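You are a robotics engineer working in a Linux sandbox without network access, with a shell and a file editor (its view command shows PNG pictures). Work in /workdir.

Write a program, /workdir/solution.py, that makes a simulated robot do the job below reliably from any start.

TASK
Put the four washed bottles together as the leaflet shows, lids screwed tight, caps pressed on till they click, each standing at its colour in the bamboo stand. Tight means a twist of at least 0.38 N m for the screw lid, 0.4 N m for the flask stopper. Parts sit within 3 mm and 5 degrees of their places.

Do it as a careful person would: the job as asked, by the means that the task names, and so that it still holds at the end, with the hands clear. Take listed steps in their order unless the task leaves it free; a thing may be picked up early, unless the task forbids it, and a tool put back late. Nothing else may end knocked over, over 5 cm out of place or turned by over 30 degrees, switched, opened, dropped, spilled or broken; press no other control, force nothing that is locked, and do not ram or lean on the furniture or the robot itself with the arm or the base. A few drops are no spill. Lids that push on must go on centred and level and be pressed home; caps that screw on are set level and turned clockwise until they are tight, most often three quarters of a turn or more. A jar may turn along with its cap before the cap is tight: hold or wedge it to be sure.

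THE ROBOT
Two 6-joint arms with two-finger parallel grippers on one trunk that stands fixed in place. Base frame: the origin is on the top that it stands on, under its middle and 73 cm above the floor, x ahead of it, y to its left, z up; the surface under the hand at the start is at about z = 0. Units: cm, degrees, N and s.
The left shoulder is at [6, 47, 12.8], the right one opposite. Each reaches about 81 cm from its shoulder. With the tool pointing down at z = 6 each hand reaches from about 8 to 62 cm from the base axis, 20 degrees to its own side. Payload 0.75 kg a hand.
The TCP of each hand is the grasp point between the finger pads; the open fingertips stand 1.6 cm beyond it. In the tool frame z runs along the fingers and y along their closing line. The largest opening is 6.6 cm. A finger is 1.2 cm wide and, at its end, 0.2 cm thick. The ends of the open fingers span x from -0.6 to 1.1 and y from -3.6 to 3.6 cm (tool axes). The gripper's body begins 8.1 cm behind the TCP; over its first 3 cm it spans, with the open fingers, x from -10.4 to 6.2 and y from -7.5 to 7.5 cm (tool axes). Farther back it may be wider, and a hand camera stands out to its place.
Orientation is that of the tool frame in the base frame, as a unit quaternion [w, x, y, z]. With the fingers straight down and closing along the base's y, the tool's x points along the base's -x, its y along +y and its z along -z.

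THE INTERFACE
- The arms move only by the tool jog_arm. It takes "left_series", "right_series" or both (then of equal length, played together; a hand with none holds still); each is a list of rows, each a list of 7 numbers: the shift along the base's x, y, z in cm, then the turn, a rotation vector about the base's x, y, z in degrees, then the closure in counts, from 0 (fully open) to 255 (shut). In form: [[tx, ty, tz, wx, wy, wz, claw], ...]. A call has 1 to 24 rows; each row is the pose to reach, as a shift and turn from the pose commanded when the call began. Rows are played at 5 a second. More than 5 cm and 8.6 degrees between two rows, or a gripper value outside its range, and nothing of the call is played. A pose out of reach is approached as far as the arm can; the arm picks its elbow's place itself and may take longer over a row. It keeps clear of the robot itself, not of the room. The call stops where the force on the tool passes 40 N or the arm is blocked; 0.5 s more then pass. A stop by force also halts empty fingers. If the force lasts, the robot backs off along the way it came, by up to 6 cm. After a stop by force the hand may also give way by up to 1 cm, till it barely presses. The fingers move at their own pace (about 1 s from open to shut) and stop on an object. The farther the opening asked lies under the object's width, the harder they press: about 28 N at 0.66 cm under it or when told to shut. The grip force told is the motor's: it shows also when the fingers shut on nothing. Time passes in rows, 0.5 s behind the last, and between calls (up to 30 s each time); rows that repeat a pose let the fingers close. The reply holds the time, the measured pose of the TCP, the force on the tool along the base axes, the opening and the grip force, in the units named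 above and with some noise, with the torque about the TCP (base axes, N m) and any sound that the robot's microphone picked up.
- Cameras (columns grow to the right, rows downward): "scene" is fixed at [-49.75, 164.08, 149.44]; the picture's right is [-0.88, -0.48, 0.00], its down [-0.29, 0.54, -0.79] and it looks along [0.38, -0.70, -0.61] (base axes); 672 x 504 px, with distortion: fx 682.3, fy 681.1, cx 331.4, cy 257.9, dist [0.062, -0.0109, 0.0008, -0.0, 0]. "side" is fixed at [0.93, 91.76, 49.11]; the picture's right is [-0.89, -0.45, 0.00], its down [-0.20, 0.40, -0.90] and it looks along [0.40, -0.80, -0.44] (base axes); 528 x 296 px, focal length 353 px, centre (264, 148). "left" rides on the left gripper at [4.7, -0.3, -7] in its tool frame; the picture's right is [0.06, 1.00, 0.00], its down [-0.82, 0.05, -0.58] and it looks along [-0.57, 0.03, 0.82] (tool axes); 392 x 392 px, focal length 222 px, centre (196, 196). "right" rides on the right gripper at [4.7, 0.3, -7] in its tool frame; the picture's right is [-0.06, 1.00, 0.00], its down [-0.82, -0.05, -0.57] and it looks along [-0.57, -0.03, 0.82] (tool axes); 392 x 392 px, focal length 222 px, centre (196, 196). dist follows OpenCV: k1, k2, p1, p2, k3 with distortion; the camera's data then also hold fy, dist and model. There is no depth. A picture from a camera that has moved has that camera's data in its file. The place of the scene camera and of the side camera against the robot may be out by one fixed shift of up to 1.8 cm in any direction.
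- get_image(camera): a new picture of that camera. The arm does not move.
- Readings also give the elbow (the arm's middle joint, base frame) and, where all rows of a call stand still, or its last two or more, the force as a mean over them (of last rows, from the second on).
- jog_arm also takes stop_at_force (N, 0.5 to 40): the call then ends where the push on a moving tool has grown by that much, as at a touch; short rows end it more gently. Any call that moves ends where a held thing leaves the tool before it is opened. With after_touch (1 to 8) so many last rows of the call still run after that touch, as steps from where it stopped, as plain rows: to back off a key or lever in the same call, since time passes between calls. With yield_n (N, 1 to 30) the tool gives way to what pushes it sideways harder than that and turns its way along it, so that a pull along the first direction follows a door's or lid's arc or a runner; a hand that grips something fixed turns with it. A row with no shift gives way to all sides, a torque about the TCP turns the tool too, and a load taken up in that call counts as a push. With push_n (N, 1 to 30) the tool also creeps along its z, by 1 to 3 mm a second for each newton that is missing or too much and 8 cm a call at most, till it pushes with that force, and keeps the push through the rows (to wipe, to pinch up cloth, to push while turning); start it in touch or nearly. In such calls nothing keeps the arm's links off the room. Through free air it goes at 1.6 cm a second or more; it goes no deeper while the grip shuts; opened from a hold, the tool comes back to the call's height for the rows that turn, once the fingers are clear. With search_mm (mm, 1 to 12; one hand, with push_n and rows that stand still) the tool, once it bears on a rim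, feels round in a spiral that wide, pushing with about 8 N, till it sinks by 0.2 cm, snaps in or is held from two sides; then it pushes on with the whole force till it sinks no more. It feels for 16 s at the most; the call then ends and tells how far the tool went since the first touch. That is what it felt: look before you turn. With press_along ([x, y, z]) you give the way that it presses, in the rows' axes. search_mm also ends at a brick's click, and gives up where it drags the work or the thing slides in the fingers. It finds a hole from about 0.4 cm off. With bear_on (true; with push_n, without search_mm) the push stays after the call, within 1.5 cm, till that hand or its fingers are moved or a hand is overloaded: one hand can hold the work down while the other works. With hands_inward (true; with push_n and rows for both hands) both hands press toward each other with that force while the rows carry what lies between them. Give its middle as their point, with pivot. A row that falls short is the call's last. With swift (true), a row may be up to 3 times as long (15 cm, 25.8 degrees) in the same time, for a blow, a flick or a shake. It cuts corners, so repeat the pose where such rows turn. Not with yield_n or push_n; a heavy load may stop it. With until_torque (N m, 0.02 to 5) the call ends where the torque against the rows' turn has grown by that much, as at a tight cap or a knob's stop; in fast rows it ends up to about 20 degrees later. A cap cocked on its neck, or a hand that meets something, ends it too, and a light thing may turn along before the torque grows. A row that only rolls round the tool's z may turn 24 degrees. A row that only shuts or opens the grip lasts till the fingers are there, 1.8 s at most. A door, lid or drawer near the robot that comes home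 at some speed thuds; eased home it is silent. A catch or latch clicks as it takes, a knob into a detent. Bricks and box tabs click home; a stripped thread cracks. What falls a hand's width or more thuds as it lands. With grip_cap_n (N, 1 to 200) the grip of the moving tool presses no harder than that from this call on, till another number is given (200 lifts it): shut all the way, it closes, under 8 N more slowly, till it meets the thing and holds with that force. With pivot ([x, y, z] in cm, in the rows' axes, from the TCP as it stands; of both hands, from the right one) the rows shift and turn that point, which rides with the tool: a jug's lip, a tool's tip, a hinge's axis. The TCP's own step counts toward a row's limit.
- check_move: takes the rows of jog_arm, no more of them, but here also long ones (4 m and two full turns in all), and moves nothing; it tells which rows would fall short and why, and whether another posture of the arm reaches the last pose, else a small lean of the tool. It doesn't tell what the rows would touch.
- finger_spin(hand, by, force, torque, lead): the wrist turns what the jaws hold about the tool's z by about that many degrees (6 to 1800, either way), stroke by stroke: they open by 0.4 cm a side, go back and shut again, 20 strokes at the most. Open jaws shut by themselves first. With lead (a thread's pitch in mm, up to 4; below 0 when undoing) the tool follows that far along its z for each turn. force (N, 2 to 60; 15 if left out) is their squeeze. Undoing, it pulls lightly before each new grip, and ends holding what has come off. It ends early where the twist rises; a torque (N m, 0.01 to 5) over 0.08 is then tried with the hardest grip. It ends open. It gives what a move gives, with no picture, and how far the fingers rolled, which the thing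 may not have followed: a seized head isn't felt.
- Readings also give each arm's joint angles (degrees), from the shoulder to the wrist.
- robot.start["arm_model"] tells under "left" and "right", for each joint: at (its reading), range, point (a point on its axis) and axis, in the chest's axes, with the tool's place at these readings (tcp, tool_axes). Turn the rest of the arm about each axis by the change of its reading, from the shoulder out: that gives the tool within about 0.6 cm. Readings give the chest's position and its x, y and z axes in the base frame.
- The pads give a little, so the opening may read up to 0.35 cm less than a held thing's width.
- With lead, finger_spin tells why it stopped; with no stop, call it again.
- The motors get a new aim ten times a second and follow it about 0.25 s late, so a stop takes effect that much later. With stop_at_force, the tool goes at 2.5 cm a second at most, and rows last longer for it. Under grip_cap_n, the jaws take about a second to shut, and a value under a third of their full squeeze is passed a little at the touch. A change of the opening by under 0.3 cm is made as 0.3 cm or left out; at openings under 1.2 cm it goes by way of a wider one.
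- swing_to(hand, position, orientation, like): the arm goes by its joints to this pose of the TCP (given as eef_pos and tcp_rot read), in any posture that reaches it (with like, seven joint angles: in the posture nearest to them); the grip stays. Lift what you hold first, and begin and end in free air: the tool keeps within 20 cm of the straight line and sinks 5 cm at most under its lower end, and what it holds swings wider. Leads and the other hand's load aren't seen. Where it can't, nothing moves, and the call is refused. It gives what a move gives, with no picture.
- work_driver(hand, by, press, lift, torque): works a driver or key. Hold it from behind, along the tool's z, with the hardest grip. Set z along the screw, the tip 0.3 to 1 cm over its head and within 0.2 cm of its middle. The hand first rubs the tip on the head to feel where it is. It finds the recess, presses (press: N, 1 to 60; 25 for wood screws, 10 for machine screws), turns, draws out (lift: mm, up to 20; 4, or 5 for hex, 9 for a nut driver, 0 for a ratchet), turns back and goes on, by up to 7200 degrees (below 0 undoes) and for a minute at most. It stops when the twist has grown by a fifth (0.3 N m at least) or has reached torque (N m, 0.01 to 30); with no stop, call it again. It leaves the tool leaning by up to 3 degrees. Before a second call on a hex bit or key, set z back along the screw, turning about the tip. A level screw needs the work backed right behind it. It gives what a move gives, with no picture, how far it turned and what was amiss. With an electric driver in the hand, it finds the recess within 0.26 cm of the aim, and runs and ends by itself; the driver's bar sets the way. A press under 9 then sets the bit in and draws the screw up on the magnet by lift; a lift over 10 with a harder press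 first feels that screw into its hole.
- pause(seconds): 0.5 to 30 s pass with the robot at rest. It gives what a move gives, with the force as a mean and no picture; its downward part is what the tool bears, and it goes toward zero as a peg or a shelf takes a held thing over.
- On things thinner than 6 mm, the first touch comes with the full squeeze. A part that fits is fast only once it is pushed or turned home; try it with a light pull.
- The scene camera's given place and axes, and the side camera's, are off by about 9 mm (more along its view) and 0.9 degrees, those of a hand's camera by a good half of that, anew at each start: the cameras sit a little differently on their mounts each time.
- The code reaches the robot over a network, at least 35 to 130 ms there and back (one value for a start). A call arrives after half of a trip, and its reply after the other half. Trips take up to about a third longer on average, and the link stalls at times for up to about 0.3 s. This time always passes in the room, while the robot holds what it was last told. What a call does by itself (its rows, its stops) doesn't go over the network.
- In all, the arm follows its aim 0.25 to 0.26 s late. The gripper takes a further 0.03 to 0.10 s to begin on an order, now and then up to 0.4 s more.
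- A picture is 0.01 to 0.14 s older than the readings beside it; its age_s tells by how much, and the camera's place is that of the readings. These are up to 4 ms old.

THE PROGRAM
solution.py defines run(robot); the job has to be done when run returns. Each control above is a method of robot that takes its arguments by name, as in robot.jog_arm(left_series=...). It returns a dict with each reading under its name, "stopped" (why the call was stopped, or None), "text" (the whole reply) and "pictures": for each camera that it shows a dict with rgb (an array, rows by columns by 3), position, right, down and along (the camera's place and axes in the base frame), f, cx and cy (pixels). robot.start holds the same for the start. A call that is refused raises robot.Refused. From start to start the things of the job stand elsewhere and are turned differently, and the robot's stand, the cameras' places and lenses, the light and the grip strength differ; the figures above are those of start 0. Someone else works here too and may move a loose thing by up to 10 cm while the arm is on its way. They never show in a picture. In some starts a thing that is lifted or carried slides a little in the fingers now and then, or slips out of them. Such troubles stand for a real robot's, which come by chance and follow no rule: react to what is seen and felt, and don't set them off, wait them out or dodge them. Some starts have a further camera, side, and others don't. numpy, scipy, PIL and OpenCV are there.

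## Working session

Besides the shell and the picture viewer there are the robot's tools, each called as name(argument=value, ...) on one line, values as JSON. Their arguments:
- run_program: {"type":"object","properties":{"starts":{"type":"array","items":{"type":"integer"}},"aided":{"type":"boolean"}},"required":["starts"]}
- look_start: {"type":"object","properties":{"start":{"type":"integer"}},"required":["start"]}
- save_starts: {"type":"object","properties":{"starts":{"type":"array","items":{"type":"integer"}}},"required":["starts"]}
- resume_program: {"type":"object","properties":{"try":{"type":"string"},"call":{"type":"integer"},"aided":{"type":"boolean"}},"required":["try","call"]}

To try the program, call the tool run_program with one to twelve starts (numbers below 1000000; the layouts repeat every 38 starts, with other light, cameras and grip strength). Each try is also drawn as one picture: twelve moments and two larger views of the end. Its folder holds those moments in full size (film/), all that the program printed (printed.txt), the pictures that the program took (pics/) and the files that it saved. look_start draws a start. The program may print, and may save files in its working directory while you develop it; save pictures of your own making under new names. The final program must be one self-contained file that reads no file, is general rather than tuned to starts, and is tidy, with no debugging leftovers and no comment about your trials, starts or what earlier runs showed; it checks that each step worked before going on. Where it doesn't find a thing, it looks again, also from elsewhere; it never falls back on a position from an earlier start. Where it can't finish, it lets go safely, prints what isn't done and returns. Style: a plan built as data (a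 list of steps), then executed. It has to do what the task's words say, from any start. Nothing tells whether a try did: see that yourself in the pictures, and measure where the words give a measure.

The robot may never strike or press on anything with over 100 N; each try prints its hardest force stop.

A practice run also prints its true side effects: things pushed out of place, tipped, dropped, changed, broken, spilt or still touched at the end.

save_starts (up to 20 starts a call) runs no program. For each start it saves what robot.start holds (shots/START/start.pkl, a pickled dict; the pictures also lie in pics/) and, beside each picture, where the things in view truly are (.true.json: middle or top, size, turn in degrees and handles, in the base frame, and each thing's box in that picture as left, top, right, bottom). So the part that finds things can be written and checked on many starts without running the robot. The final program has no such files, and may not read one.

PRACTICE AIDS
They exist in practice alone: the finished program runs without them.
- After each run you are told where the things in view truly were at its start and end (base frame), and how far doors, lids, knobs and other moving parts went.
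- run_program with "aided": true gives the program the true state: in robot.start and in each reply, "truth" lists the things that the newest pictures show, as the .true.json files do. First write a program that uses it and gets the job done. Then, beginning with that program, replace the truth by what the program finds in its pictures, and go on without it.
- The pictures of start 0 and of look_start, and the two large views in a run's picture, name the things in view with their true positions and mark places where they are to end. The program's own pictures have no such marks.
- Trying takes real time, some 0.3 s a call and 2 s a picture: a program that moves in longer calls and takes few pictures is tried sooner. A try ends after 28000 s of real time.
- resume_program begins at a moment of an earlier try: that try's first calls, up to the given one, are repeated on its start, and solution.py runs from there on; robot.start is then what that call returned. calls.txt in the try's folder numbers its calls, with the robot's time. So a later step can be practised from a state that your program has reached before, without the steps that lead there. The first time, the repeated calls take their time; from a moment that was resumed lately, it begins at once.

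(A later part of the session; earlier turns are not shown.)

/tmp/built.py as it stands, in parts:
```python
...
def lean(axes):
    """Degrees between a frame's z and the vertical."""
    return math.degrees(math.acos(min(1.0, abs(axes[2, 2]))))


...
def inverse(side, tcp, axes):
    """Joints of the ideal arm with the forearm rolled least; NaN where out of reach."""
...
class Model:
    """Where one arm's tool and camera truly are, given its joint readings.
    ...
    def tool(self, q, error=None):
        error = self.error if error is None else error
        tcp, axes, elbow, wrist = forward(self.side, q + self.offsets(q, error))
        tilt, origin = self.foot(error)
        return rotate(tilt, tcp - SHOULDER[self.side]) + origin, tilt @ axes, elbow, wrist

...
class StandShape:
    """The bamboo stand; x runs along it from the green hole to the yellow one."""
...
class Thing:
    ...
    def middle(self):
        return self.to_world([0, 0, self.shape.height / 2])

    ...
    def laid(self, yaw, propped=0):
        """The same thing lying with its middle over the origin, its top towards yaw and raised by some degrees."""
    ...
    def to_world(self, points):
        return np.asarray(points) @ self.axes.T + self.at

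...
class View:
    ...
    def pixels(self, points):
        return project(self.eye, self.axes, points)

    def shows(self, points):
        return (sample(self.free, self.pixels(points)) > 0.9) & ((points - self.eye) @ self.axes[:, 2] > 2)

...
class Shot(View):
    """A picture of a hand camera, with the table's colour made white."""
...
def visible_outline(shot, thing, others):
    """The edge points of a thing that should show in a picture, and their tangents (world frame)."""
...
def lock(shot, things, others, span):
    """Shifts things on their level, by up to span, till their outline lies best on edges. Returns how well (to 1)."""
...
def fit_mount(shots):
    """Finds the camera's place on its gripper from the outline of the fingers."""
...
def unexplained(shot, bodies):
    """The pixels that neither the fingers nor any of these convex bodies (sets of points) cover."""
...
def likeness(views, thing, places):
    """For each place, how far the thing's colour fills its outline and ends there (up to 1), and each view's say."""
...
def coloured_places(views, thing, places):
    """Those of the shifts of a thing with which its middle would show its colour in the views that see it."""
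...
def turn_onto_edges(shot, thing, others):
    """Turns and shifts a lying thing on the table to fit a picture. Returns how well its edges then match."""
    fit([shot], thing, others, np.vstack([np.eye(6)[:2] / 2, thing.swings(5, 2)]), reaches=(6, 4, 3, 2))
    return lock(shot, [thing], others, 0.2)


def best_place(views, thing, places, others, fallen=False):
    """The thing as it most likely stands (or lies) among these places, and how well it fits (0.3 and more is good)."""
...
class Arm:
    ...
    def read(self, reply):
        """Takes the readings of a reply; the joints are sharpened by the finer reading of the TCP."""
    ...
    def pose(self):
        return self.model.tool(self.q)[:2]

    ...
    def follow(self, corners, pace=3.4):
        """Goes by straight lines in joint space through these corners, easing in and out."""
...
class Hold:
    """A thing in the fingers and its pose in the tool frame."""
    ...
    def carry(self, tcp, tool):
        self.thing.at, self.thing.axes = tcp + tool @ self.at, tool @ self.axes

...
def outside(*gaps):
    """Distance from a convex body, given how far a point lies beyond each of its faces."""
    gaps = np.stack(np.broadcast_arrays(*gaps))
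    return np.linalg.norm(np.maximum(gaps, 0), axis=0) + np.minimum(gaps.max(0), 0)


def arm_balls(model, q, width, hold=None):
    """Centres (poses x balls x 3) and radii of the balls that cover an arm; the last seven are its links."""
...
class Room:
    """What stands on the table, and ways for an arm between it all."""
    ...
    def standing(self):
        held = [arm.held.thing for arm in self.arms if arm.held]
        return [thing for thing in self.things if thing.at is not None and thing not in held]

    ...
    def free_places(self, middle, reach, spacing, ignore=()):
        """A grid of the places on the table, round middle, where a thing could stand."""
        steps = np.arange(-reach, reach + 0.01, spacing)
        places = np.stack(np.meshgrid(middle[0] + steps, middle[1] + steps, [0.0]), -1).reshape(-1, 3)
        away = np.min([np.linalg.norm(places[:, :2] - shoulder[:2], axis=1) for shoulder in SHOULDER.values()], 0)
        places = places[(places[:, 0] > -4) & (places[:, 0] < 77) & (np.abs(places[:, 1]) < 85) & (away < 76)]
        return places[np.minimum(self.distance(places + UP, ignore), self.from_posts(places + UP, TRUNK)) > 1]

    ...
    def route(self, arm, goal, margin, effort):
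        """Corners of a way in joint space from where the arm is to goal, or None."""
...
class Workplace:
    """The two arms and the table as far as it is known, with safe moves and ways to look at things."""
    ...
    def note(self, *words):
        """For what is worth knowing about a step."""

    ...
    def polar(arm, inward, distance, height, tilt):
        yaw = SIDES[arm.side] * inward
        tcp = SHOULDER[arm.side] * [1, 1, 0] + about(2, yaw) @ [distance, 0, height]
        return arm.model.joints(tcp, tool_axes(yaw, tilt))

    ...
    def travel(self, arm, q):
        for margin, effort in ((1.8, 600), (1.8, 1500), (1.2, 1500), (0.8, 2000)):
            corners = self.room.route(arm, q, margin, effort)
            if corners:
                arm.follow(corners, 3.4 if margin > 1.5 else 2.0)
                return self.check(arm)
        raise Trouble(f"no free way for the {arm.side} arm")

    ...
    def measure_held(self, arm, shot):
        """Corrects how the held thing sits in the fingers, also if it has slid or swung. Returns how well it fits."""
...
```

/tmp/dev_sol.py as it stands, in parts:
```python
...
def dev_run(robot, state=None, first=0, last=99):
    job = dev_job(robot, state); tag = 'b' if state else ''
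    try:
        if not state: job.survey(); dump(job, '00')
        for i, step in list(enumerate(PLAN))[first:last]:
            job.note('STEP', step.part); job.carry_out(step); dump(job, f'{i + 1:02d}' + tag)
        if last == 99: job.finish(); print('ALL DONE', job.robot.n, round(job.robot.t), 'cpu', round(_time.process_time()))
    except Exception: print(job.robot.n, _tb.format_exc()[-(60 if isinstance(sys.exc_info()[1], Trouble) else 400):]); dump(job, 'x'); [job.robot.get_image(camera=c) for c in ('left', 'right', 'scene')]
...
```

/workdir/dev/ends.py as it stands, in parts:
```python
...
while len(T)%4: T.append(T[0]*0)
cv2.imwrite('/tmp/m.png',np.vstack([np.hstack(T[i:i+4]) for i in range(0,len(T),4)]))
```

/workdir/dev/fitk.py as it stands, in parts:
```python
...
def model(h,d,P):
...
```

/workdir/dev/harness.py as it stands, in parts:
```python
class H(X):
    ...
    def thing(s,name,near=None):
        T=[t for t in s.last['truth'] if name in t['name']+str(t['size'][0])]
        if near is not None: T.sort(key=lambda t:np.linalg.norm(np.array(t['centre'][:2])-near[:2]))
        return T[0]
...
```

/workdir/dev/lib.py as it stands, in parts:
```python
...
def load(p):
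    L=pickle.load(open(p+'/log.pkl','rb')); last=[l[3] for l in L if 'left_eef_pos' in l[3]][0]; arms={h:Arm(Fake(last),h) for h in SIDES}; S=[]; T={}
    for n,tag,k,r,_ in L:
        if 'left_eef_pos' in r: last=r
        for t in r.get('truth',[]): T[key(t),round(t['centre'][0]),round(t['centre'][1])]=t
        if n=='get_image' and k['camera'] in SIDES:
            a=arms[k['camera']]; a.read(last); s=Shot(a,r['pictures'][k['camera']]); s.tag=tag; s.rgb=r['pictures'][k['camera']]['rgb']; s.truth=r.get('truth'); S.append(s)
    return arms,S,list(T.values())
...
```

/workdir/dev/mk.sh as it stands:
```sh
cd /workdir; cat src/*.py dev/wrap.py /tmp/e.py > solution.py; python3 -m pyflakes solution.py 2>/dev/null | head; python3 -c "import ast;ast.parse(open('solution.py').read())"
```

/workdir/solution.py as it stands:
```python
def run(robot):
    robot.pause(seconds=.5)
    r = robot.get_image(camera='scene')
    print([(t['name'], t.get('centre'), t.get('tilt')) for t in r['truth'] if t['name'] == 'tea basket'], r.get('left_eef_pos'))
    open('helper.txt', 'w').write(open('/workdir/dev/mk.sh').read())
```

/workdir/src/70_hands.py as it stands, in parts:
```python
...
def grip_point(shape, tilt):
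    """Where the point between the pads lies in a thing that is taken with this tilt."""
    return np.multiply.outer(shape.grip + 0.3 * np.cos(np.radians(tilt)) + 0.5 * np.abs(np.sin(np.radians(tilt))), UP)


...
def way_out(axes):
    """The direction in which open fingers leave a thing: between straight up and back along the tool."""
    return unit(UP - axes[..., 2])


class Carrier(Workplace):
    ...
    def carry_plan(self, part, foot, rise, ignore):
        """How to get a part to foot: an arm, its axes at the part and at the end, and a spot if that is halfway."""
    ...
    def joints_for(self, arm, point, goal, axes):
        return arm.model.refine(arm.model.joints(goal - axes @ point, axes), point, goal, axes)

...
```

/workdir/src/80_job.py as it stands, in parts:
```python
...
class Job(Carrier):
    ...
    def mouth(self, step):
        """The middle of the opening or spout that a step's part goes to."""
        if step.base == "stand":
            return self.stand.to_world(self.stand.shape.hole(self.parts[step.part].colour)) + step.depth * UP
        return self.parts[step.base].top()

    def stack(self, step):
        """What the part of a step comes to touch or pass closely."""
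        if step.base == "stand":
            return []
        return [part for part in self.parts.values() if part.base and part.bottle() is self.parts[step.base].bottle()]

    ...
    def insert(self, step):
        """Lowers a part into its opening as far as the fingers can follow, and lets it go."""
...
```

```bash
cd /workdir; cat /tmp/e_main.py; cat > /tmp/e.py <<'E'
TRU = False
def run(robot): dev_run(robot, last=6)
_old = Job.carry_out
def _co(self, step):
    if step.part == 'tea basket':
        arm = self.arms[0]; part = self.parts[step.part]
        a, taking, leaving, spot = self.carry_plan(part, self.mouth(step) - 1.7 * UP, 4, self.stack(step))
        q = self.joints_for(a, TIP, part.to_world(grip_point(part.shape, lean(taking))) + HOVER * way_out(taking), taking)
        self.note('basket', part.at, a.side, a.q, q)
        for other in self.arms:
            if other is not a: self.travel(other, self.polar(other, *PARKED))
        corners = self.room.route(a, q, 1.8, 600)
        for c in corners: self.note('corner', c, a.model.tool(c)[0])
        a.follow(corners); self.robot.get_image(camera='scene'); self.note('after', a.pose()[0], a.force, [t['centre'] for t in self.robot.truth if t['name'] == 'tea basket'])
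        return
    return _old(self, step)
Job.carry_out = _co
E
sh dev/mk.sh
```

```text
def run(robot): dev_run(robot)
```

run_program(starts=[110], aided=true)

```text
start 110: the program ran to its end; ended at 223 s after 175 calls; force stops 0; side effects: none; picture: runs/049_start110/film.png
truly, at the start (base frame, cm): bamboo bottle stand middle [37.6, -1.3, 1.7], turned -90.0 degrees; infuser bottle middle [52.2, 26.8, 8.0], turned -45.0 degrees; fruit basket middle [27.1, -37.1, 4.9], turned 58.0 degrees; pip sieve middle [41.9, -28.4, 1.3], turned 173.0 degrees; mixer bottle middle [65.2, -36.9, 7.5], turned -6.0 degrees; wire mixing ball middle [15.8, 15.3, 1.8], turned -72.0 degrees; strainer middle [50.0, -44.4, 1.3], turned 140.0 degrees; tea flask middle [58.2, 36.2, 8.3], turned -115.0 degrees; tea basket middle [42.0, 23.8, 3.6], turned -15.0 degrees; filter bottle middle [56.0, -30.8, 8.5], turned 7.0 degrees; filter holder middle [16.1, 7.6, 4.1], turned -65.0 degrees; carbon filter middle [17.3, -54.9, 2.6], turned -31.0 degrees; screw lid middle [18.2, -25.0, 2.3], turned 167.0 degrees; spout cap middle [22.8, 9.7, 1.0], turned 17.0 degrees; screw lid middle [23.2, 25.8, 2.2], turned 66.0 degrees; spout cap middle [14.7, -4.7, 1.0], turned 105.0 degrees
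truly, at the end (base frame, cm): bamboo bottle stand middle [37.6, -1.3, 1.7], turned -90.0 degrees; infuser bottle middle [37.9, 12.1, 8.8], turned -69.0 degrees; fruit basket middle [27.1, -37.1, 4.9], turned 58.0 degrees; pip sieve middle [41.9, -28.4, 1.3], turned 173.0 degrees; mixer bottle middle [37.8, 3.2, 8.3], turned 40.0 degrees; wire mixing ball middle [15.8, 15.3, 1.8], turned -72.0 degrees; strainer middle [50.0, -44.4, 1.3], turned 140.0 degrees; tea flask middle [37.8, -5.8, 9.1], turned -161.0 degrees; tea basket middle [42.0, 23.8, 3.6], turned -15.0 degrees; filter bottle middle [37.8, -14.8, 9.3], turned 34.0 degrees; filter holder middle [37.8, -14.7, 14.9], turned -107.0 degrees; carbon filter middle [17.3, -54.9, 2.6], turned -31.0 degrees; screw lid middle [18.2, -25.0, 2.3], turned 167.0 degrees; spout cap middle [22.8, 9.7, 1.0], turned 17.0 degrees; screw lid middle [23.2, 25.8, 2.2], turned 66.0 degrees; spout cap middle [14.7, -4.7, 1.0], turned 105.0 degrees
```

```bash
cd /workdir; tail -12 runs/049_start110/notes.txt | cut -c1-200; grep "search tea basket" runs/049_start110/notes.txt; tail -4 runs/049_start110/log.txt | cut -c1-250; cat src/10_kin.py
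```

```text
 168  210.7 lower filter holder [-0.12 -0.06 -0.03] [5.10 5.60 2.50]
 168  210.7 feel [0.00 0.00] -0.03 0.00
 169  212.9 lower filter holder [0.12 0.16 0.46] [1.60 2.70 14.40]
 172  216.5 measure filter bottle [-0.01 0.00 0.07] 0.48 38.83 0.66 | true [0.45 0.29 -0.10] tilt 0 yaw 34.0
 172  216.5 inspect filter holder [-0.00 0.05 -0.01] 0.68 0.74 0.89 | true [0.50 0.37 -0.09] tilt 0 yaw -107.0
== state 05 call 172 cpu 16
 172  216.5 STEP tea basket
 172  216.5 plan tea basket 6.14 left 40.00 None
 172  216.5 basket [41.78 23.50 0.00] left [0.31 -29.49 97.18 -2.38 111.22 -0.00] [34.03 -6.72 129.81 -3.48 16.43 0.88]
 173  219.9 corner [34.03 -6.72 129.81 -3.48 16.43 0.88] [39.79 24.81 11.69]
 175  223.1 after [39.61 24.68 11.72] [0.30 -0.50 2.40] [[42.0, 23.8, 3.6]]
== state 06 call 175 cpu 16
  52   68.0 search tea basket [41.74 23.44 0.00] [0.00 0.00 1.00] 0.43
170 t214.9 jog_arm right rows 1 {} p [37.57, -14.29, 19.63] F [-0.7, -0.1, -1.5] T [0.09, -0.12, 0.02] w 6.6 None 
171 t216.5 jog_arm right rows 5 {} p [37.08, -14.74, 24.24] F [0.1, 0.5, -3.4] T [0.11, -0.13, 0.0] w 6.6 None 
173 t219.9 jog_arm right rows 13 {} p [24.81, -46.53, 32.84] F [3.6, 0.2, 3.0] T [0.03, -0.13, 0.01] w 6.6 None 
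174 t223.1 jog_arm left rows 13 {} p [39.62, 24.45, 11.77] F [0.3, -0.5, 2.4] T [0.04, 0.1, 0.04] w 6.39 None 
# --------------------------------------------------------------------------- geometry

UP = np.array([0.0, 0.0, 1.0])
SIDES = {"left": -1, "right": 1}
SHOULDER = {"left": np.array([6.0, 47.0, 12.8]), "right": np.array([6.0, -47.0, 12.8])}
UPPER_ARM, UPPER_BEND, FOREARM, HAND = math.hypot(30, 6), math.degrees(math.atan2(6, 30)), 30.0, 19.97
JOINT_LOW = np.array([-170.0, -100.0, 22.0, -100.0, -100.0, -165.0])
JOINT_HIGH = np.array([170.0, 69.0, 174.0, 100.0, 122.0, 165.0])
OPEN = 6.6
TIP = np.array([0.22, 0.0, 1.3])  # the point between the pads that does the gripping, tool frame


def unit(v):
    return v / np.maximum(np.linalg.norm(v, axis=-1, keepdims=True), 1e-12)


def spin(vector):
    """Rotation matrices of rotation vectors in degrees."""
    return Rotation.from_rotvec(np.asarray(vector, float), degrees=True).as_matrix()


def spin_of(matrix):
    return Rotation.from_matrix(matrix).as_rotvec(degrees=True)


def about(axis, degrees):
    """Rotation matrices about the x (0), y (1) or z (2) axis."""
    angle = np.radians(degrees)
    i, j = (axis + 1) % 3, (axis + 2) % 3
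    matrix = np.zeros(np.shape(angle) + (3, 3))
    matrix[..., axis, axis] = 1
    matrix[..., i, i] = matrix[..., j, j] = np.cos(angle)
    matrix[..., j, i] = np.sin(angle)
    matrix[..., i, j] = -np.sin(angle)
    return matrix


def rotate(matrix, vector):
    return np.einsum("...ij,...j->...i", matrix, vector)


def tool_axes(yaw, tilt=0.0, roll=0.0):
    """Fingers down, leaning by tilt towards the heading yaw, then rolled about themselves."""
    return about(2, yaw) @ about(1, 180 - np.asarray(tilt, float)) @ about(2, roll)


def lean(axes):
    """Degrees between a frame's z and the vertical."""
    return math.degrees(math.acos(min(1.0, abs(axes[2, 2]))))


def bearing(axes):
    """The yaw of a tool that closes along a level line."""
    return math.degrees(math.atan2(-axes[0, 1], axes[1, 1]))


def heading(side, point):
    offset = np.asarray(point)[..., :2] - SHOULDER[side][:2]
    return np.degrees(np.arctan2(offset[..., 1], offset[..., 0]))


def forward(side, q):
    """TCP, tool axes, elbow and wrist of the ideal arm."""
    q, sign = np.asarray(q, float), SIDES[side]
    axes = about(2, sign * q[..., 0])
    elbow = SHOULDER[side] + (axes @ about(1, q[..., 1] + UPPER_BEND))[..., 2] * UPPER_ARM
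    axes = axes @ about(1, q[..., 1] + q[..., 2])
    wrist = elbow + axes[..., 2] * FOREARM
    axes = axes @ about(2, sign * q[..., 3]) @ about(1, q[..., 4]) @ about(2, sign * q[..., 5])
    return wrist + axes[..., 2] * HAND, axes, elbow, wrist


def inverse(side, tcp, axes):
    """Joints of the ideal arm with the forearm rolled least; NaN where out of reach."""
    sign = SIDES[side]
    wrist = np.asarray(tcp) - axes[..., 2] * HAND - SHOULDER[side]
    cosine = ((wrist ** 2).sum(-1) - UPPER_ARM ** 2 - FOREARM ** 2) / (2 * UPPER_ARM * FOREARM)
    bend = np.arccos(np.clip(cosine, -1, 1))
    swing = np.degrees(np.arctan2(wrist[..., 1], wrist[..., 0]))
    lift = np.degrees(np.arctan2(np.hypot(wrist[..., 0], wrist[..., 1]), wrist[..., 2])
                      - np.arctan2(FOREARM * np.sin(bend), UPPER_ARM + FOREARM * np.cos(bend)))
    bend = np.degrees(bend)
    rest = np.swapaxes(about(2, swing) @ about(1, lift + bend), -1, -2) @ axes
    way = np.where(rest[..., 0, 2] < 0, -1.0, 1.0)
    q = np.stack([sign * swing, lift - UPPER_BEND, bend + UPPER_BEND,
                  sign * np.degrees(np.arctan2(way * rest[..., 1, 2], way * rest[..., 0, 2])),
                  way * np.degrees(np.arccos(np.clip(rest[..., 2, 2], -1, 1))),
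                  sign * np.degrees(np.arctan2(way * rest[..., 2, 1], -way * rest[..., 2, 0]))], -1)
    return np.where((np.abs(cosine) < 1)[..., None], q, np.nan)


def in_range(q):
    return ((q >= JOINT_LOW) & (q <= JOINT_HIGH)).all(-1)


def slopes(pose_of, x, step=0.01):
    """A pose (point, axes) and its 6 x n derivative (cm, degrees) by the vector x."""
    points, axes = pose_of(x + np.vstack([np.zeros(len(x)), step * np.eye(len(x))]))[:2]
    change = np.hstack([points[1:] - points[0], spin_of(axes[1:] @ axes[0].T)])
    return points[0], axes[0], change.T / step


def difference(point, axes, from_point, from_axes):
    return np.r_[point - from_point, spin_of(axes @ from_axes.T)]


class Model:
    """Where one arm's tool and camera truly are, given its joint readings.

    The errors are: six joint offsets, three sags under gravity, the tilt and shift of the arm's
    foot, and the shift and turn of the camera on its mount.
    """
    SPREAD = np.array([1.5, 1.5, 1.5, 3, 3, 3, .4, .4, .4, .25, .25, .2, .2, .2, .35, .35, .5, .35, .35, .35])

    def __init__(self, side):
        self.side = side
        self.error = np.zeros(20)
        self.prior, self.prior_weight = np.zeros(20), np.diag(self.SPREAD ** -2.0)
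        mirror = -SIDES[side]
        self.lens = np.array([4.72, -0.285 * mirror, -7.03])
        self.lens_axes = Rotation.from_matrix(np.array([[.0605 * mirror, .998, 0], [-.8165, .0495 * mirror, -.575],
                                                        [-.574, .035 * mirror, .818]]).T).as_matrix()

    def offsets(self, q, error):
        forearm = np.sin(np.radians(q[..., 1] + q[..., 2]))
        upper = np.sin(np.radians(q[..., 1] + UPPER_BEND))
        hand = np.sin(np.radians(q[..., 1] + q[..., 2] + q[..., 4]))
        nil = np.zeros_like(hand * error[..., 0])
        return error[..., :6] + np.stack([nil, error[..., 6] * (upper + 0.6 * forearm - 1),
                                          error[..., 7] * (forearm + 0.4 * hand - 1), nil,
                                          error[..., 8] * hand, nil], -1)

    def foot(self, error):
        return about(0, error[..., 9]) @ about(1, error[..., 10]), SHOULDER[self.side] + error[..., 11:14]

    def tool(self, q, error=None):
        error = self.error if error is None else error
        tcp, axes, elbow, wrist = forward(self.side, q + self.offsets(q, error))
        tilt, origin = self.foot(error)
        return rotate(tilt, tcp - SHOULDER[self.side]) + origin, tilt @ axes, elbow, wrist

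    def mount(self, error=None):
        error = self.error if error is None else error
        return self.lens + error[..., 14:17], spin(error[..., 17:20]) @ self.lens_axes

    def camera(self, q, error=None):
        tcp, axes = self.tool(q, error)[:2]
        lens, lens_axes = self.mount(error)
        return tcp + rotate(axes, lens), axes @ lens_axes

    def joints(self, tcp, axes):
        """Readings that bring the tool near this true pose."""
        q = inverse(self.side, np.asarray(tcp) - self.error[11:14], axes)
        return q - self.offsets(q, self.error)

    def refine(self, q, point, goal, axes, yaw_weight=0.05):
        """Readings near q that put a point of the tool frame at goal, with these tool axes."""
        def pose_of(joints):
            tcp, tool = self.tool(joints)[:2]
            return tcp + tool @ point, tool

        weight = np.array([10, 10, 10, 1, 1, yaw_weight])
        for _ in range(6):
            at, tool, slope = slopes(pose_of, q)
            slope, miss = slope * weight[:, None], difference(goal, axes, at, tool) * weight
            step = np.linalg.solve(slope.T @ slope + 0.001 * np.eye(6), slope.T @ miss)
            q = q + step * min(1, 10 / max(np.abs(step).max(), 1e-9))
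            if np.abs(step).max() < 0.02:
                break
        return q
```

```bash
cd /workdir; cat > /tmp/p.py <<'E'
import sys; sys.path.insert(0,'/workdir')
import glob,pickle,numpy as np
src=''.join(open(f).read() for f in sorted(glob.glob('/workdir/src/*.py'))); exec(src)
S=pickle.load(open('runs/049_start110/state_05.pkl','rb'))
m=Model('left'); m.error=S['arms'][0][0]; print(np.round(m.error,2))
a=np.array([0.31,-29.49,97.18,-2.38,111.22,-0.00]); b=np.array([34.03,-6.72,129.81,-3.48,16.43,0.88])
for t in np.linspace(0,1,14):
    q=a+(b-a)*t; c,r=arm_balls(m,q,6.4); c=c[0]
    d=outside(np.hypot(c[:,0]-41.78,c[:,1]-23.5)-2.05,c[:,2]-7.2)-r
    print(round(t,2),np.round(m.tool(q)[0],1),np.round(d.min(),1),d.argmin(), np.round((c[:,2]-r).min(),1))
E
python3 /tmp/p.py
```

```text
[-0.52 -0.39 -0.25  2.53  1.01 -0.19  0.09  0.2  -0.27 -0.13  0.45  0.01
  0.07 -0.09 -0.47  0.31  1.09  0.12  0.06  0.14]
0.0 [24.3 47.1 33.3] 34.7 0 22.8
0.08 [27.  46.2 31.5] 31.8 0 22.9
0.15 [29.5 45.1 29.7] 28.8 0 23.1
0.23 [31.8 43.7 27.9] 25.9 0 23.2
0.31 [33.8 42.2 26.1] 23.0 0 23.3
0.38 [35.6 40.5 24.3] 20.2 0 22.5
0.46 [37.1 38.7 22.5] 17.4 0 20.8
0.54 [38.4 36.8 20.8] 14.7 0 19.0
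0.62 [39.3 34.8 19.1] 12.1 0 17.4
0.69 [40.  32.8 17.5] 9.6 0 15.7
0.77 [40.3 30.7 15.9] 7.5 0 14.2
0.85 [40.4 28.7 14.4] 5.6 0 12.7
0.92 [40.2 26.7 13. ] 4.2 0 11.3
1.0 [39.8 24.8 11.7] 3.3 5 10.1
```

```bash
cd /workdir; cat > dev/offl.py <<'E'
import sys,glob,os,json,pickle,numpy as np,cv2
from types import SimpleNamespace as NS
exec(''.join(open(f).read() for f in sorted(glob.glob('/workdir/src/*.py'))))
def pics(run):
    C=[l.split() for l in open(run+'/calls.txt') if 'get_image' in l]; P=sorted(glob.glob(run+'/pics/*.png'),key=lambda p:int(os.path.basename(p).split('_')[0]))[-len(C):]
    return {int(c[0]):p for c,p in zip(C,P)}
def world(state):
    S=pickle.load(open(state,'rb')); arms=[]
    for side,a in zip(SIDES,S['arms']):
        m=Model(side); m.error=a[0]; arms.append(NS(side=side,model=m,held=None,width=6.5,q=None))
    stand=Thing('stand','wood',StandShape()); parts={n:Thing(n,c,s) for n,(c,s) in PARTS.items()}
    room=Room(arms,[stand,*parts.values()]); T={t.name:t for t in room.things}
    for n,(at,axes,base) in S['things'].items(): T[n].at,T[n].axes,T[n].base=at,axes,base and T[base]
    room.leaflet,room.clutter,room.span=S['room']
    return arms,room,T
def shot_of(arms,p,width=6.5):
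    j=json.load(open(p[:-4]+'.json')); arm=arms[0 if 'left' in os.path.basename(p) else 1]
    ax=np.c_[j['right'],j['down'],j['along']]; tool=ax@arm.model.lens_axes.T
    arm.q=inverse(arm.side,np.array(j['position'])-tool@arm.model.lens,tool); arm.width=width
    j['rgb']=cv2.imread(p)[...,::-1].copy(); return Shot(arm,j)
def draw(shot,thing,others=(),size=330,half=None,layer=None):
    im=(255*np.clip(shot.image[...,::-1]*.7,0,1)).astype(np.uint8) if layer is None else cv2.cvtColor(layer,cv2.COLOR_GRAY2BGR)
    c=shot.pixels(thing.middle()); h=half or int(1.1*max(thing.shape.height,2*thing.shape.radius)*FOCAL/np.linalg.norm(thing.middle()-shot.eye)); k=size/2/h
    im=cv2.warpAffine(im,np.array([[k,0,size/2-k*c[0]],[0,k,size/2-k*c[1]]]),(size,size),flags=cv2.INTER_CUBIC)
    for u in shot.pixels(visible_outline(shot,thing,others)[0]): cv2.circle(im,tuple(((u-c)*k+size/2).round().astype(int)),1,(255,0,255),-1)
    return im[::-1,::-1].copy()
E
cat > /tmp/t1.py <<'E'
exec(open('/workdir/dev/offl.py').read())
arms,room,T=world('runs/049_start110/state_05.pkl'); P=pics('runs/047_start110')
part=T['tea basket']; near=part.middle()*[1,1,0]; part.at=None
shots=[shot_of(arms,P[n]) for n in (175,177,179)]
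bodies=room.bodies(); others=room.standing()
rows=[]
for k in (1,2,3):
    views=[(s,unexplained(s,bodies)) for s in shots[:k]]; places=room.free_places(near,20,.7)
    print(k,len(places),len(coloured_places(views,part.laid(0),places)), np.linalg.norm(places-[47.8,26.7,0],axis=1).min())
    for fallen in (False,True):
        f,q=best_place(views,part,places,others,fallen); print(fallen,f and np.round(f.middle(),1),f and np.round(f.axes[:,2],2),round(q,3))
f=f or replace(part.laid(40),at=part.laid(40).at+[47.8,26.7,0])
s0=shot_of(arms,P[173])
cv2.imwrite('/tmp/m.png',np.vstack([np.hstack([draw(s,f) for s in [s0]+shots]),np.hstack([draw(s,f,layer=s.tints['plain']) for s in [s0]+shots])]))
E
python3 /tmp/t1.py
```

```text
1 2602 118 0.15860757231271572
False [45.3 25.2  3.6] [0. 0. 1.] 0.123
True [47.7 26.7  1.8] [0.88 0.46 0.13] 0.211
2 2602 141 0.15860757231271572
False [45.  25.3  3.6] [0. 0. 1.] 0.131
True [47.9 26.7  1.7] [0.87 0.49 0.09] 0.212
3 2602 114 0.15860757231271572
False [45.1 25.7  3.6] [0. 0. 1.] 0.124
True [47.9 26.7  1.7] [0.87 0.49 0.09] 0.215
```

View /tmp/m.png

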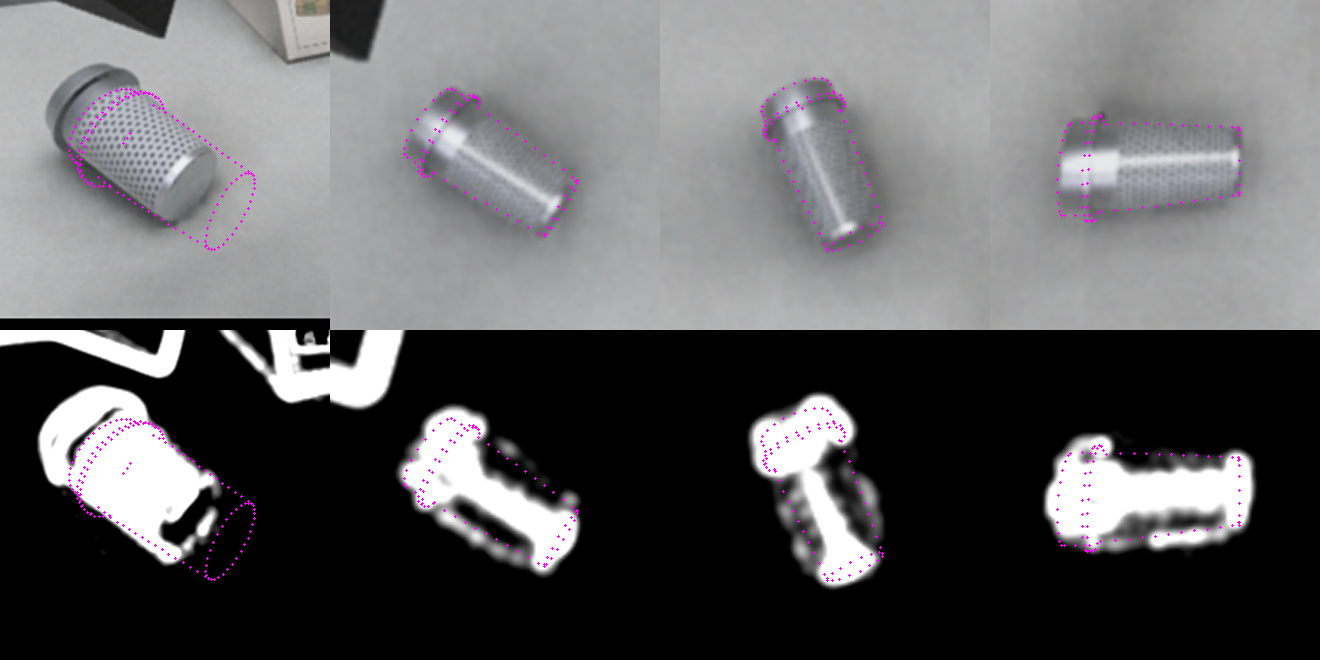

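```bash
cd /workdir; cat > /tmp/t2.py <<'E'
exec(open('/workdir/dev/offl.py').read())
arms,room,T=world('runs/049_start110/state_05.pkl'); P=pics('runs/047_start110')
part=T['tea basket']; near=part.middle()*[1,1,0]; part.at=None
bodies=room.bodies(); others=room.standing()
L=part.laid(30); L=replace(L,at=L.at+[47.9,26.7,0])
for n in [k for k in P if 174<k<260]:
    s=shot_of(arms,P[n]); 
    if not s.shows(L.middle()[None]).all(): continue
    v=[(s,unexplained(s,bodies))]; sc,say=likeness(v,replace(L,at=np.zeros(3)),L.at[None])
    p=replace(L); m=lock(s,[p],others,1.0); m2=turn_onto_edges(s,p,others); c,sh,_=fit([s],p,others,np.diag([.3,.3,.2,0,0,0])[:3],p.middle(),(3,2,1.5))
    print(n,s.model.side,round(np.linalg.norm(s.eye-L.middle())),np.round([sc[0],say[0,0],m,m2,c,sh],2),np.round(p.middle(),1))
# whole table: runner-ups
for a,b in ((186,198),(200,222),(223,260)):
    shots=[shot_of(arms,P[n]) for n in P if a<=n<=b]; views=[(s,unexplained(s,bodies)) for s in shots]
    places=room.free_places([36,0],85,1.0)
    for pl in (places,places[np.linalg.norm(places-[48,27,0],axis=1)>6]):
        for fallen in (False,True):
            f,q=best_place(views,part,pl,others,fallen); print(a,b,len(shots),fallen,f and np.round(f.middle(),1),round(q,3))
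E
python3 /tmp/t2.py; ls runs/*/dbg/*_measure.pkl | wc -l; grep -h "measure tea basket" runs/*/notes.txt | wc -l
```

```text
175 left 33 [ 0.27  1.    0.23  0.26 55.66  0.67] [47.8 26.7  1.8]
177 left 34 [ 0.41  1.    0.26  0.29 54.34  0.65] [47.9 26.7  1.7]
179 left 32 [ 0.33  1.    0.2   0.27 47.49  0.62] [47.8 26.6  1.7]
182 right 45 [0. 0. 0. 0. 0. 0.] [47.9 26.7  1.8]
188 left 49 [ 0.32  0.57  0.2   0.2  28.61  0.5 ] [47.5 27.6  1.8]
196 left 38 [ 0.32  1.    0.18  0.21 47.39  0.66] [47.8 26.7  1.8]
198 left 42 [ 0.48  0.82  0.28  0.25 49.27  0.67] [47.9 26.6  1.6]
206 right 79 [0.  0.  0.  0.  2.  0.5] [47.7 26.6  1.7]
208 right 78 [0. 0. 0. 0. 0. 0.] [47.9 26.7  1.8]
210 right 61 [0.   0.   0.53 0.49 8.   0.67] [47.9 26.4  1.7]
218 left 45 [ 0.18  0.18  0.18  0.26 43.82  0.71] [47.9 26.9  1.9]
220 left 35 [ 0.52  0.32  0.19  0.24 58.1   0.77] [47.9 26.6  1.8]
222 left 38 [ 0.26  1.    0.24  0.25 49.39  0.7 ] [47.7 26.7  1.8]
244 right 67 [0.   0.   0.61 0.61 9.   0.9 ] [47.5 26.4  1.8]
246 right 66 [0. 0. 0. 0. 0. 0.] [47.9 26.7  1.8]
252 right 80 [0. 0. 0. 0. 0. 0.] [47.9 26.7  1.8]
257 right 52 [2.000e-02 1.100e-01 3.900e-01 3.500e-01 2.131e+01 5.800e-01] [48.5 26.7  1.8]
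186 198 7 False [68.4 80.1  3.6] 0.138
186 198 7 True [72.7 65.4  2.3] 0.164
186 198 7 False [68.4 80.1  3.6] 0.138
186 198 7 True [72.7 65.4  2.3] 0.164
200 222 10 False [49.1 28.5  3.6] 0.116
200 222 10 True [48.1 28.2  2.3] 0.179
200 222 10 False [57.2 64.4  3.6] 0.074
200 222 10 True [ 76.2 -73.6   2.4] 0.135
223 260 16 False [  0.2 -36.4   3.6] 0.08
223 260 16 True [50.1 28.9  2.3] 0.223
223 260 16 False [  0.2 -36.4   3.6] 0.08
223 260 16 True [14.5 70.9  2.8] 0.142
6301
113
```

```bash
cd /workdir; for f in runs/*/printed.txt; do grep -H -E "Trouble|not seen|not heard|not felt" $f | sed 's#runs/##; s#/printed.txt##'; done | awk -F: '{k=$2":"$3; c[k]++; if(!(k SUBSEP $1 in s)){s[k,$1]=1; r[k]=r[k]" "$1}} END{for(k in c) print c[k],k,"|",r[k]}' | sed 's/_start/_/g' | sort -k2 | cut -c1-260; ls -d runs/* | wc -l
```

```text
2     raise Trouble(f"the fingers missed the {part.name}"): |  020_2 022_11
1     raise Trouble(f"the {arm.side} arm was stopped: {arm.stopped}") |  029_11
2     raise Trouble(f"the {base.name} is not seen at its place"): |  019_2 020_20
2     raise Trouble(f"the {part.name} could not be taken"): |  019_7 020_7
2     raise Trouble(f"the {part.name} is not seen on its bottle"): |  025_11 026_11
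1 <run_path>.Trouble: gave up on the filter bottle |  032_9
1 <run_path>.Trouble: gave up on the fruit basket |  034_49
1 <run_path>.Trouble: gave up on the green cap |  032_1
1 <run_path>.Trouble: gave up on the infuser bottle |  034_51
1 <run_path>.Trouble: gave up on the stopper |  035_62
3 <run_path>.Trouble: gave up on the tea basket |  034_50 034_52 034_54
2 <run_path>.Trouble: gave up on the yellow lid |  039_79 040_79
3 <run_path>.Trouble: no free way for the left arm |  030_2 030_20 030_4
2 <run_path>.Trouble: no free way for the right arm |  030_0 030_5
1 <run_path>.Trouble: the blue cap does not go in |  030_3
1 <run_path>.Trouble: the blue lid is not seen on its bottle |  025_11
1 <run_path>.Trouble: the filter bottle is not seen at its place |  019_2
1 <run_path>.Trouble: the filter bottle slipped out of the fingers |  030_1
1 <run_path>.Trouble: the filter holder could not be taken |  020_7
1 <run_path>.Trouble: the fingers missed the blue lid |  022_11
1 <run_path>.Trouble: the fingers missed the fruit basket |  020_2
1 <run_path>.Trouble: the green lid is not seen on its bottle |  026_11
1 <run_path>.Trouble: the left arm was stopped |  029_11
1 <run_path>.Trouble: the stand is not seen at its place |  020_20
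1 <run_path>.Trouble: the tea flask could not be taken |  019_7
2 The wire ball was not heard to land.: |  032_2 035_59
3 The yellow lid is not seen to sit right.: |  038_79 039_79 040_79
1 Trouble: the blue cap does not go in. |  037_76
1 Trouble: the blue lid does not go in. |  043_79
1 Trouble: the carbon filter slipped out of the fingers. |  034_53
8 Trouble: the filter bottle slipped out of the fingers. |  032_9 034_49 034_52 035_66 037_69 047_105 047_109
5 Trouble: the filter bottle was not found. |  032_9
1 Trouble: the filter holder slipped out of the fingers. |  034_53
1 Trouble: the fruit basket slipped out of the fingers. |  034_49
6 Trouble: the green cap could not be taken. |  032_1
1 Trouble: the green cap fell off. |  047_109
5 Trouble: the green cap lies where it cannot be taken. |  047_109
2 Trouble: the green lid does not go in. |  037_73 043_79
1 Trouble: the green lid is not seen on its bottle. |  035_60
5 Trouble: the infuser bottle could not be taken. |  034_51
5 Trouble: the infuser bottle is not seen at its place. |  034_49
6 Trouble: the infuser bottle slipped out of the fingers. |  034_50 034_51 034_52 034_53 038_84
4 Trouble: the left arm was stopped |  032_10 032_6 035_65 037_68
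3 Trouble: the mixer bottle slipped out of the fingers. |  032_0 034_54 035_63
1 Trouble: the right arm was stopped |  035_58
2 Trouble: the stopper is not seen on its bottle. |  035_62 045_93
1 Trouble: the stopper lies where it cannot be taken. |  035_62
4 Trouble: the stopper was not found. |  035_62
1 Trouble: the tea basket could not be taken. |  044_91
3 Trouble: the tea basket slipped out of the fingers. |  034_50 034_52 034_54
21 Trouble: the tea basket was not found. |  034_50 034_52 034_54 047_110
7 Trouble: the tea flask slipped out of the fingers. |  032_5 034_49 034_50 034_53 034_54 037_72 038_86
2 Trouble: the yellow lid does not go in. |  038_79 047_105
1 Trouble: the yellow lid has shifted in the fingers. |  040_79
1 Trouble: the yellow lid is not seen at its place. |  044_93
3 Trouble: the yellow lid is not seen on its bottle. |  038_79 039_79 040_79
9 Trouble: the yellow lid was not found. |  038_79 039_79 040_79
143
```

```bash
cd /workdir; cat > /tmp/t3.py <<'E'
exec(open('/workdir/dev/offl.py').read())
P=pics('runs/047_start109')
arms=[NS(side=s,model=Model(s),held=None,width=6.5,q=None) for s in SIDES]; arm=arms[0]
fit_mount([shot_of(arms,P[n],6.6) for n in sorted(P)[:6]]); print(arm.model.error[14:].round(2))
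ns=[n for n in P if 780<n<813]
for n in ns:
    j=json.load(open(P[n][:-4]+'.json')); ax=np.c_[j['right'],j['down'],j['along']]@arm.model.lens_axes.T; print(n,P[n][-9:],j['position'],round(lean(ax),1))
part=Thing('green cap',*PARTS['green cap'])
W=NS(note=lambda *w:print(*[np.round(x,2) if isinstance(x,(np.ndarray,float)) else x for x in w[:-2]]))
T=[]
for n in ns[-5:]:
    s=shot_of(arms,P[n],2.95); tcp,tool=arm.model.tool(s.q)[:2]
    if arm.held is None:
        part.at=tcp+tool@TIP-grip_point(part.shape,lean(tool)); arm.held=Hold.of(part,tcp,tool,3.1)
    arm.held.carry(tcp,tool); Workplace.measure_held(W,arm,s); print(n,lean(part.axes)); T.append(draw(s,part,half=70))
cv2.imwrite('/tmp/m.png',np.hstack(T))
E
python3 /tmp/t3.py
```

```text
[-0.09  0.33  0.23 -0.51  0.16  0.05]
788 _left.png [34.82, 21.21, 31.05] 7.6
790 _left.png [14.5, 38.32, 14.98] 11.9
793 _left.png [14.22, 38.67, 9.91] 12.4
796 _left.png [14.24, 38.59, 12.98] 12.3
798 _left.png [33.53, 22.83, 32.34] 13.3
802 _left.png [37.44, 27.59, 30.79] 17.4
805 _left.png [38.89, 26.92, 30.39] 28.7
812 _left.png [39.18, 26.79, 30.36] 30.8
held green cap [-0.09 -0.01 -0.1 ] [0.25 0.66 0.05] 0.92
796 0.705455340538259
held green cap [0.01 0.01 0.  ] [-0.01 -0.06 -0.  ] 0.89
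798 1.8362278781812416
held green cap [-0.23  0.02  0.02] [-0.11 -9.47 -0.03] 0.89
802 4.764529332261197
held green cap [ 0.09 -0.01 -0.26] [ 0.03 -6.51  0.01] 0.75
805 2.4950569005018797
held green cap [-0.63 -0.02  1.19] [ 0.04 -0.03  0.02] 0.71
812 3.9257330103593926
```

View /tmp/m.png

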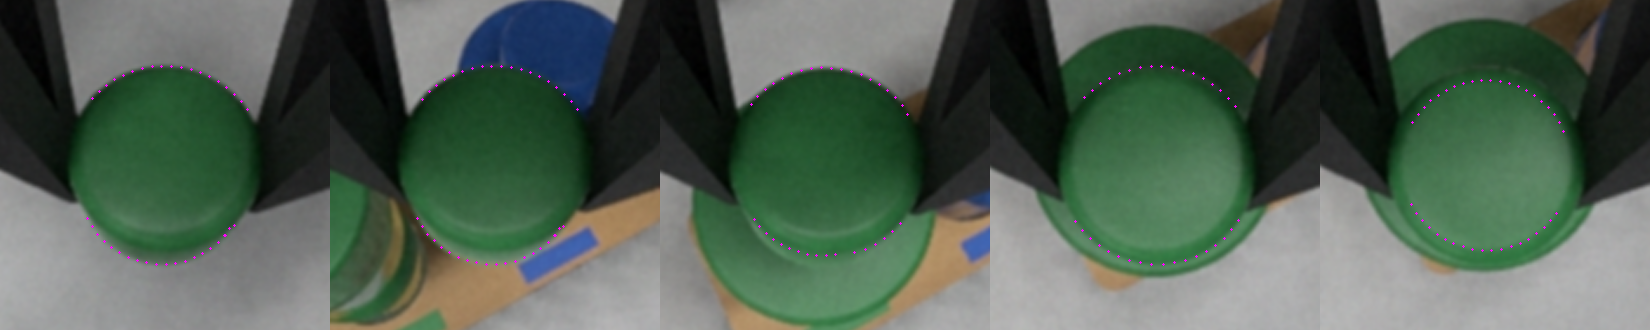

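```bash
cd /workdir; python3 - <<'E'
import glob,re,collections
import numpy as np
N=collections.Counter()
for f in sorted(glob.glob('runs/0[34]*/notes.txt')):
    prev=''
    for l in open(f):
        m=re.match(r' *(\d+) +([\d.]+) held (.*?) \[(.*?)\] \[(.*?)\] ([\d.]+) (.*)',l)
        if m:
            d=np.array(m[4].split(),float); r=np.array(m[5].split(),float); N[m[3]]+=1
            if (abs(r[1])>3 or np.linalg.norm(d)>.3) and 'gripped' not in prev and ('cap' in m[3] or 'cup' in m[3] or 'stopper' in m[3] or 'lid' in m[3] or 'strainer' in m[3] or 'sieve' in m[3] or 'carbon' in m[3]): print(f[5:-10].replace('_start','_'),m[1],m[3],d,r[1],m[6],m[7],'<<',prev.split()[2])
        prev=l
print(dict(N))
E
```

```text
030_2 318 pip sieve [-0.2  -0.02 -0.01] -6.7 0.70 | true [0.09 0.17 0.03] tilt 6 yaw 122.0 << held
032_1 590 green lid [ 0.13 -0.    0.35] -1.76 0.59 | true [-0.62 0.20 -0.08] tilt 4 yaw -59.0 << held
032_10 811 green cap [-0.13 -0.01 -0.44] -4.23 0.99 | true [0.27 -0.15 -0.07] tilt 1 yaw -136.0 << TROUBLE
032_6 369 yellow lid [0.23 0.   0.47] 0.07 0.73  << held
032_6 805 green lid [0.49 0.01 0.41] 2.22 0.86 | true [0.18 -0.21 -0.14] tilt 3 yaw 30.0 << held
032_8 342 yellow lid [0.19 0.   0.52] -1.54 0.62  << held
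032_8 704 red cup [ 0.2  -0.    0.68] 2.36 0.80  << held
035_59 321 pip sieve [ 0.17 -0.01  0.05] 6.07 0.82 | true [-0.81 0.45 0.16] tilt 0 yaw -146.0 << measure
035_60 902 green cap [-0.09 -0.    0.12] -3.72 0.90 | true [-0.49 0.29 0.10] tilt 0 yaw 137.0 << held
035_60 905 green cap [ 0.1  -0.   -0.12] 3.17 0.91 | true [-0.42 0.18 0.01] tilt 4 yaw 137.0 << measure
037_68 963 blue cap [0.03 0.   0.27] -5.03 1.00  << held
037_71 364 yellow lid [ 0.16 -0.    0.35] -1.71 0.73  << held
037_71 775 green cap [-0.33  0.01  0.07] -11.8 0.93  << held
037_72 446 stopper [0.05 0.   0.67] 0.1 0.87  << held
037_72 784 red cup [0.63 0.02 1.03] -0.16 0.99  << held
037_73 736 green lid [-0.06  0.02 -0.05] 8.22 0.92  << TROUBLE
037_75 839 blue cap [-0.06 -0.01  0.09] -3.36 0.93  << held
037_77 746 green cap [-0.11 -0.01 -0.01] -5.15 1.00  << held
039_79 360 yellow lid [ 0.15  0.   -0.02] 4.22 0.40  << measure
040_79 363 yellow lid [ 0.16 -0.06 -0.09] 9.06 0.35  << measure
042_79 363 yellow lid [ 0.06 -0.01 -0.04] 3.07 0.60  << lower
042_79 368 yellow lid [ 0.12  0.02 -0.08] 7.89 0.68  << lower
043_79 367 yellow lid [ 0.13  0.01 -0.07] 7.04 0.67  << lower
043_79 896 green lid [ 0.09 -0.02 -0.05] 8.7 0.54  << lower
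043_79 900 green lid [ 0.08  0.04 -0.06] 7.57 0.60  << lower
043_79 1026 yellow cap [ 0.19 -0.   -0.14] 15.14 0.85  << lower
043_79 1062 red cup [-0.23 -0.02 -0.  ] -9.13 0.98  << lower
043_79 1101 blue cap [-0.2   0.01 -0.04] -8.51 0.95  << lower
045_93 967 green lid [-0.06  0.01 -0.04] -5.48 0.59 | true [0.94 0.18 -0.04] tilt 6 yaw -108.0 << measure
{'infuser bottle': 163, 'mixer bottle': 183, 'tea flask': 167, 'filter bottle': 168, 'filter holder': 159, 'tea basket': 138, 'wire ball': 129, 'fruit basket': 183, 'carbon filter': 139, 'strainer': 143, 'pip sieve': 131, 'yellow lid': 177, 'stopper': 140, 'blue lid': 144, 'green lid': 153, 'yellow cap': 118, 'red cup': 120, 'blue cap': 123, 'green cap': 113}
```

```bash
cd /workdir; python3 - <<'E'
import glob,re,collections
import numpy as np
R=collections.defaultdict(list)
for f in sorted(glob.glob('runs/03[57]*/notes.txt')+glob.glob('runs/04*/notes.txt')):
    cur=None
    for l in open(f):
        m=re.match(r' *(\d+) +([\d.]+) STEP (.*)',l)
        if m:
            cur=[] if ('cap' in m[3] or 'cup' in m[3]) else None
            if cur is not None: R[m[3] if 'cup' in m[3] else 'cap'].append((f[5:-10].replace('_start','_'),cur))
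        if cur is None: continue
        m=re.match(r' *(\d+) +([\d.]+) press .* (\d+) \[(.*?)\]',l)
        if m: cur.append(f"{m[3]}N:{m[4].split()[2]}")
        m=re.match(r' *(\d+) +([\d.]+) feel \[(.*?)\] (\S+) (\S+)',l)
        if m: cur.append(f"f{m[4]}/{float(m[5]):.0f}")
        if 'heard' in l and ('click' in l or 'snap' in l): cur.append('*')
for k,v in R.items():
    print(k,len(v))
    for n,c in v:
        if len(c)>6 or '*' not in c or c[0]>'f0.3': print(' ',n,' '.join(c))
    print('  e.g.',[' '.join(c) for n,c in v[:6]])
E
```

```text
cap 78
  043_79 f0.60/15 f0.12/0 8N:-1.26 14N:-1.28 * 19N:-1.45
  043_79 f0.64/-9 f0.56/-0 f0.81/-0 f0.84/-0 f0.74/-0 f0.89/-0 f0.08/0 8N:-1.30 14N:-1.52 19N:-1.93 8N:0.60 14N:0.47 * 19N:0.49
  043_79 f1.04/-0 f1.05/-0 f1.06/0 f0.90/0 f0.13/0 8N:-1.28 14N:-1.32 * 19N:-1.43
  045_91 f0.93/0 f1.07/0 f-0.25/0 8N:-1.26 14N:-1.30 * 19N:-1.41
  e.g. ['8N:-1.25 * 14N:-1.45', '8N:-1.40 14N:-1.44 * 19N:-1.54', '8N:-1.35 14N:-1.34 * 19N:-1.47', '8N:-1.24 14N:-1.26 * 19N:-1.50', '8N:-1.27 * 14N:-1.33', '8N:-1.33 * 14N:-1.40']
red cup 26
  035_57 8N:-2.86 14N:-2.88 19N:-3.72 8N:0.52 14N:0.52 * 19N:0.38
  043_79 f0.51/-9 f-0.16/0 8N:-2.78 * 14N:-3.00
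  e.g. ['8N:-3.03 14N:-3.07 * 19N:-3.20', '8N:-2.80 * 14N:-2.90', '8N:-2.86 14N:-2.88 19N:-3.72 8N:0.52 14N:0.52 * 19N:0.38', '8N:-3.03 * 14N:-3.21', '8N:-2.82 * 14N:-2.89', '8N:-2.76 * 14N:-2.88']
```

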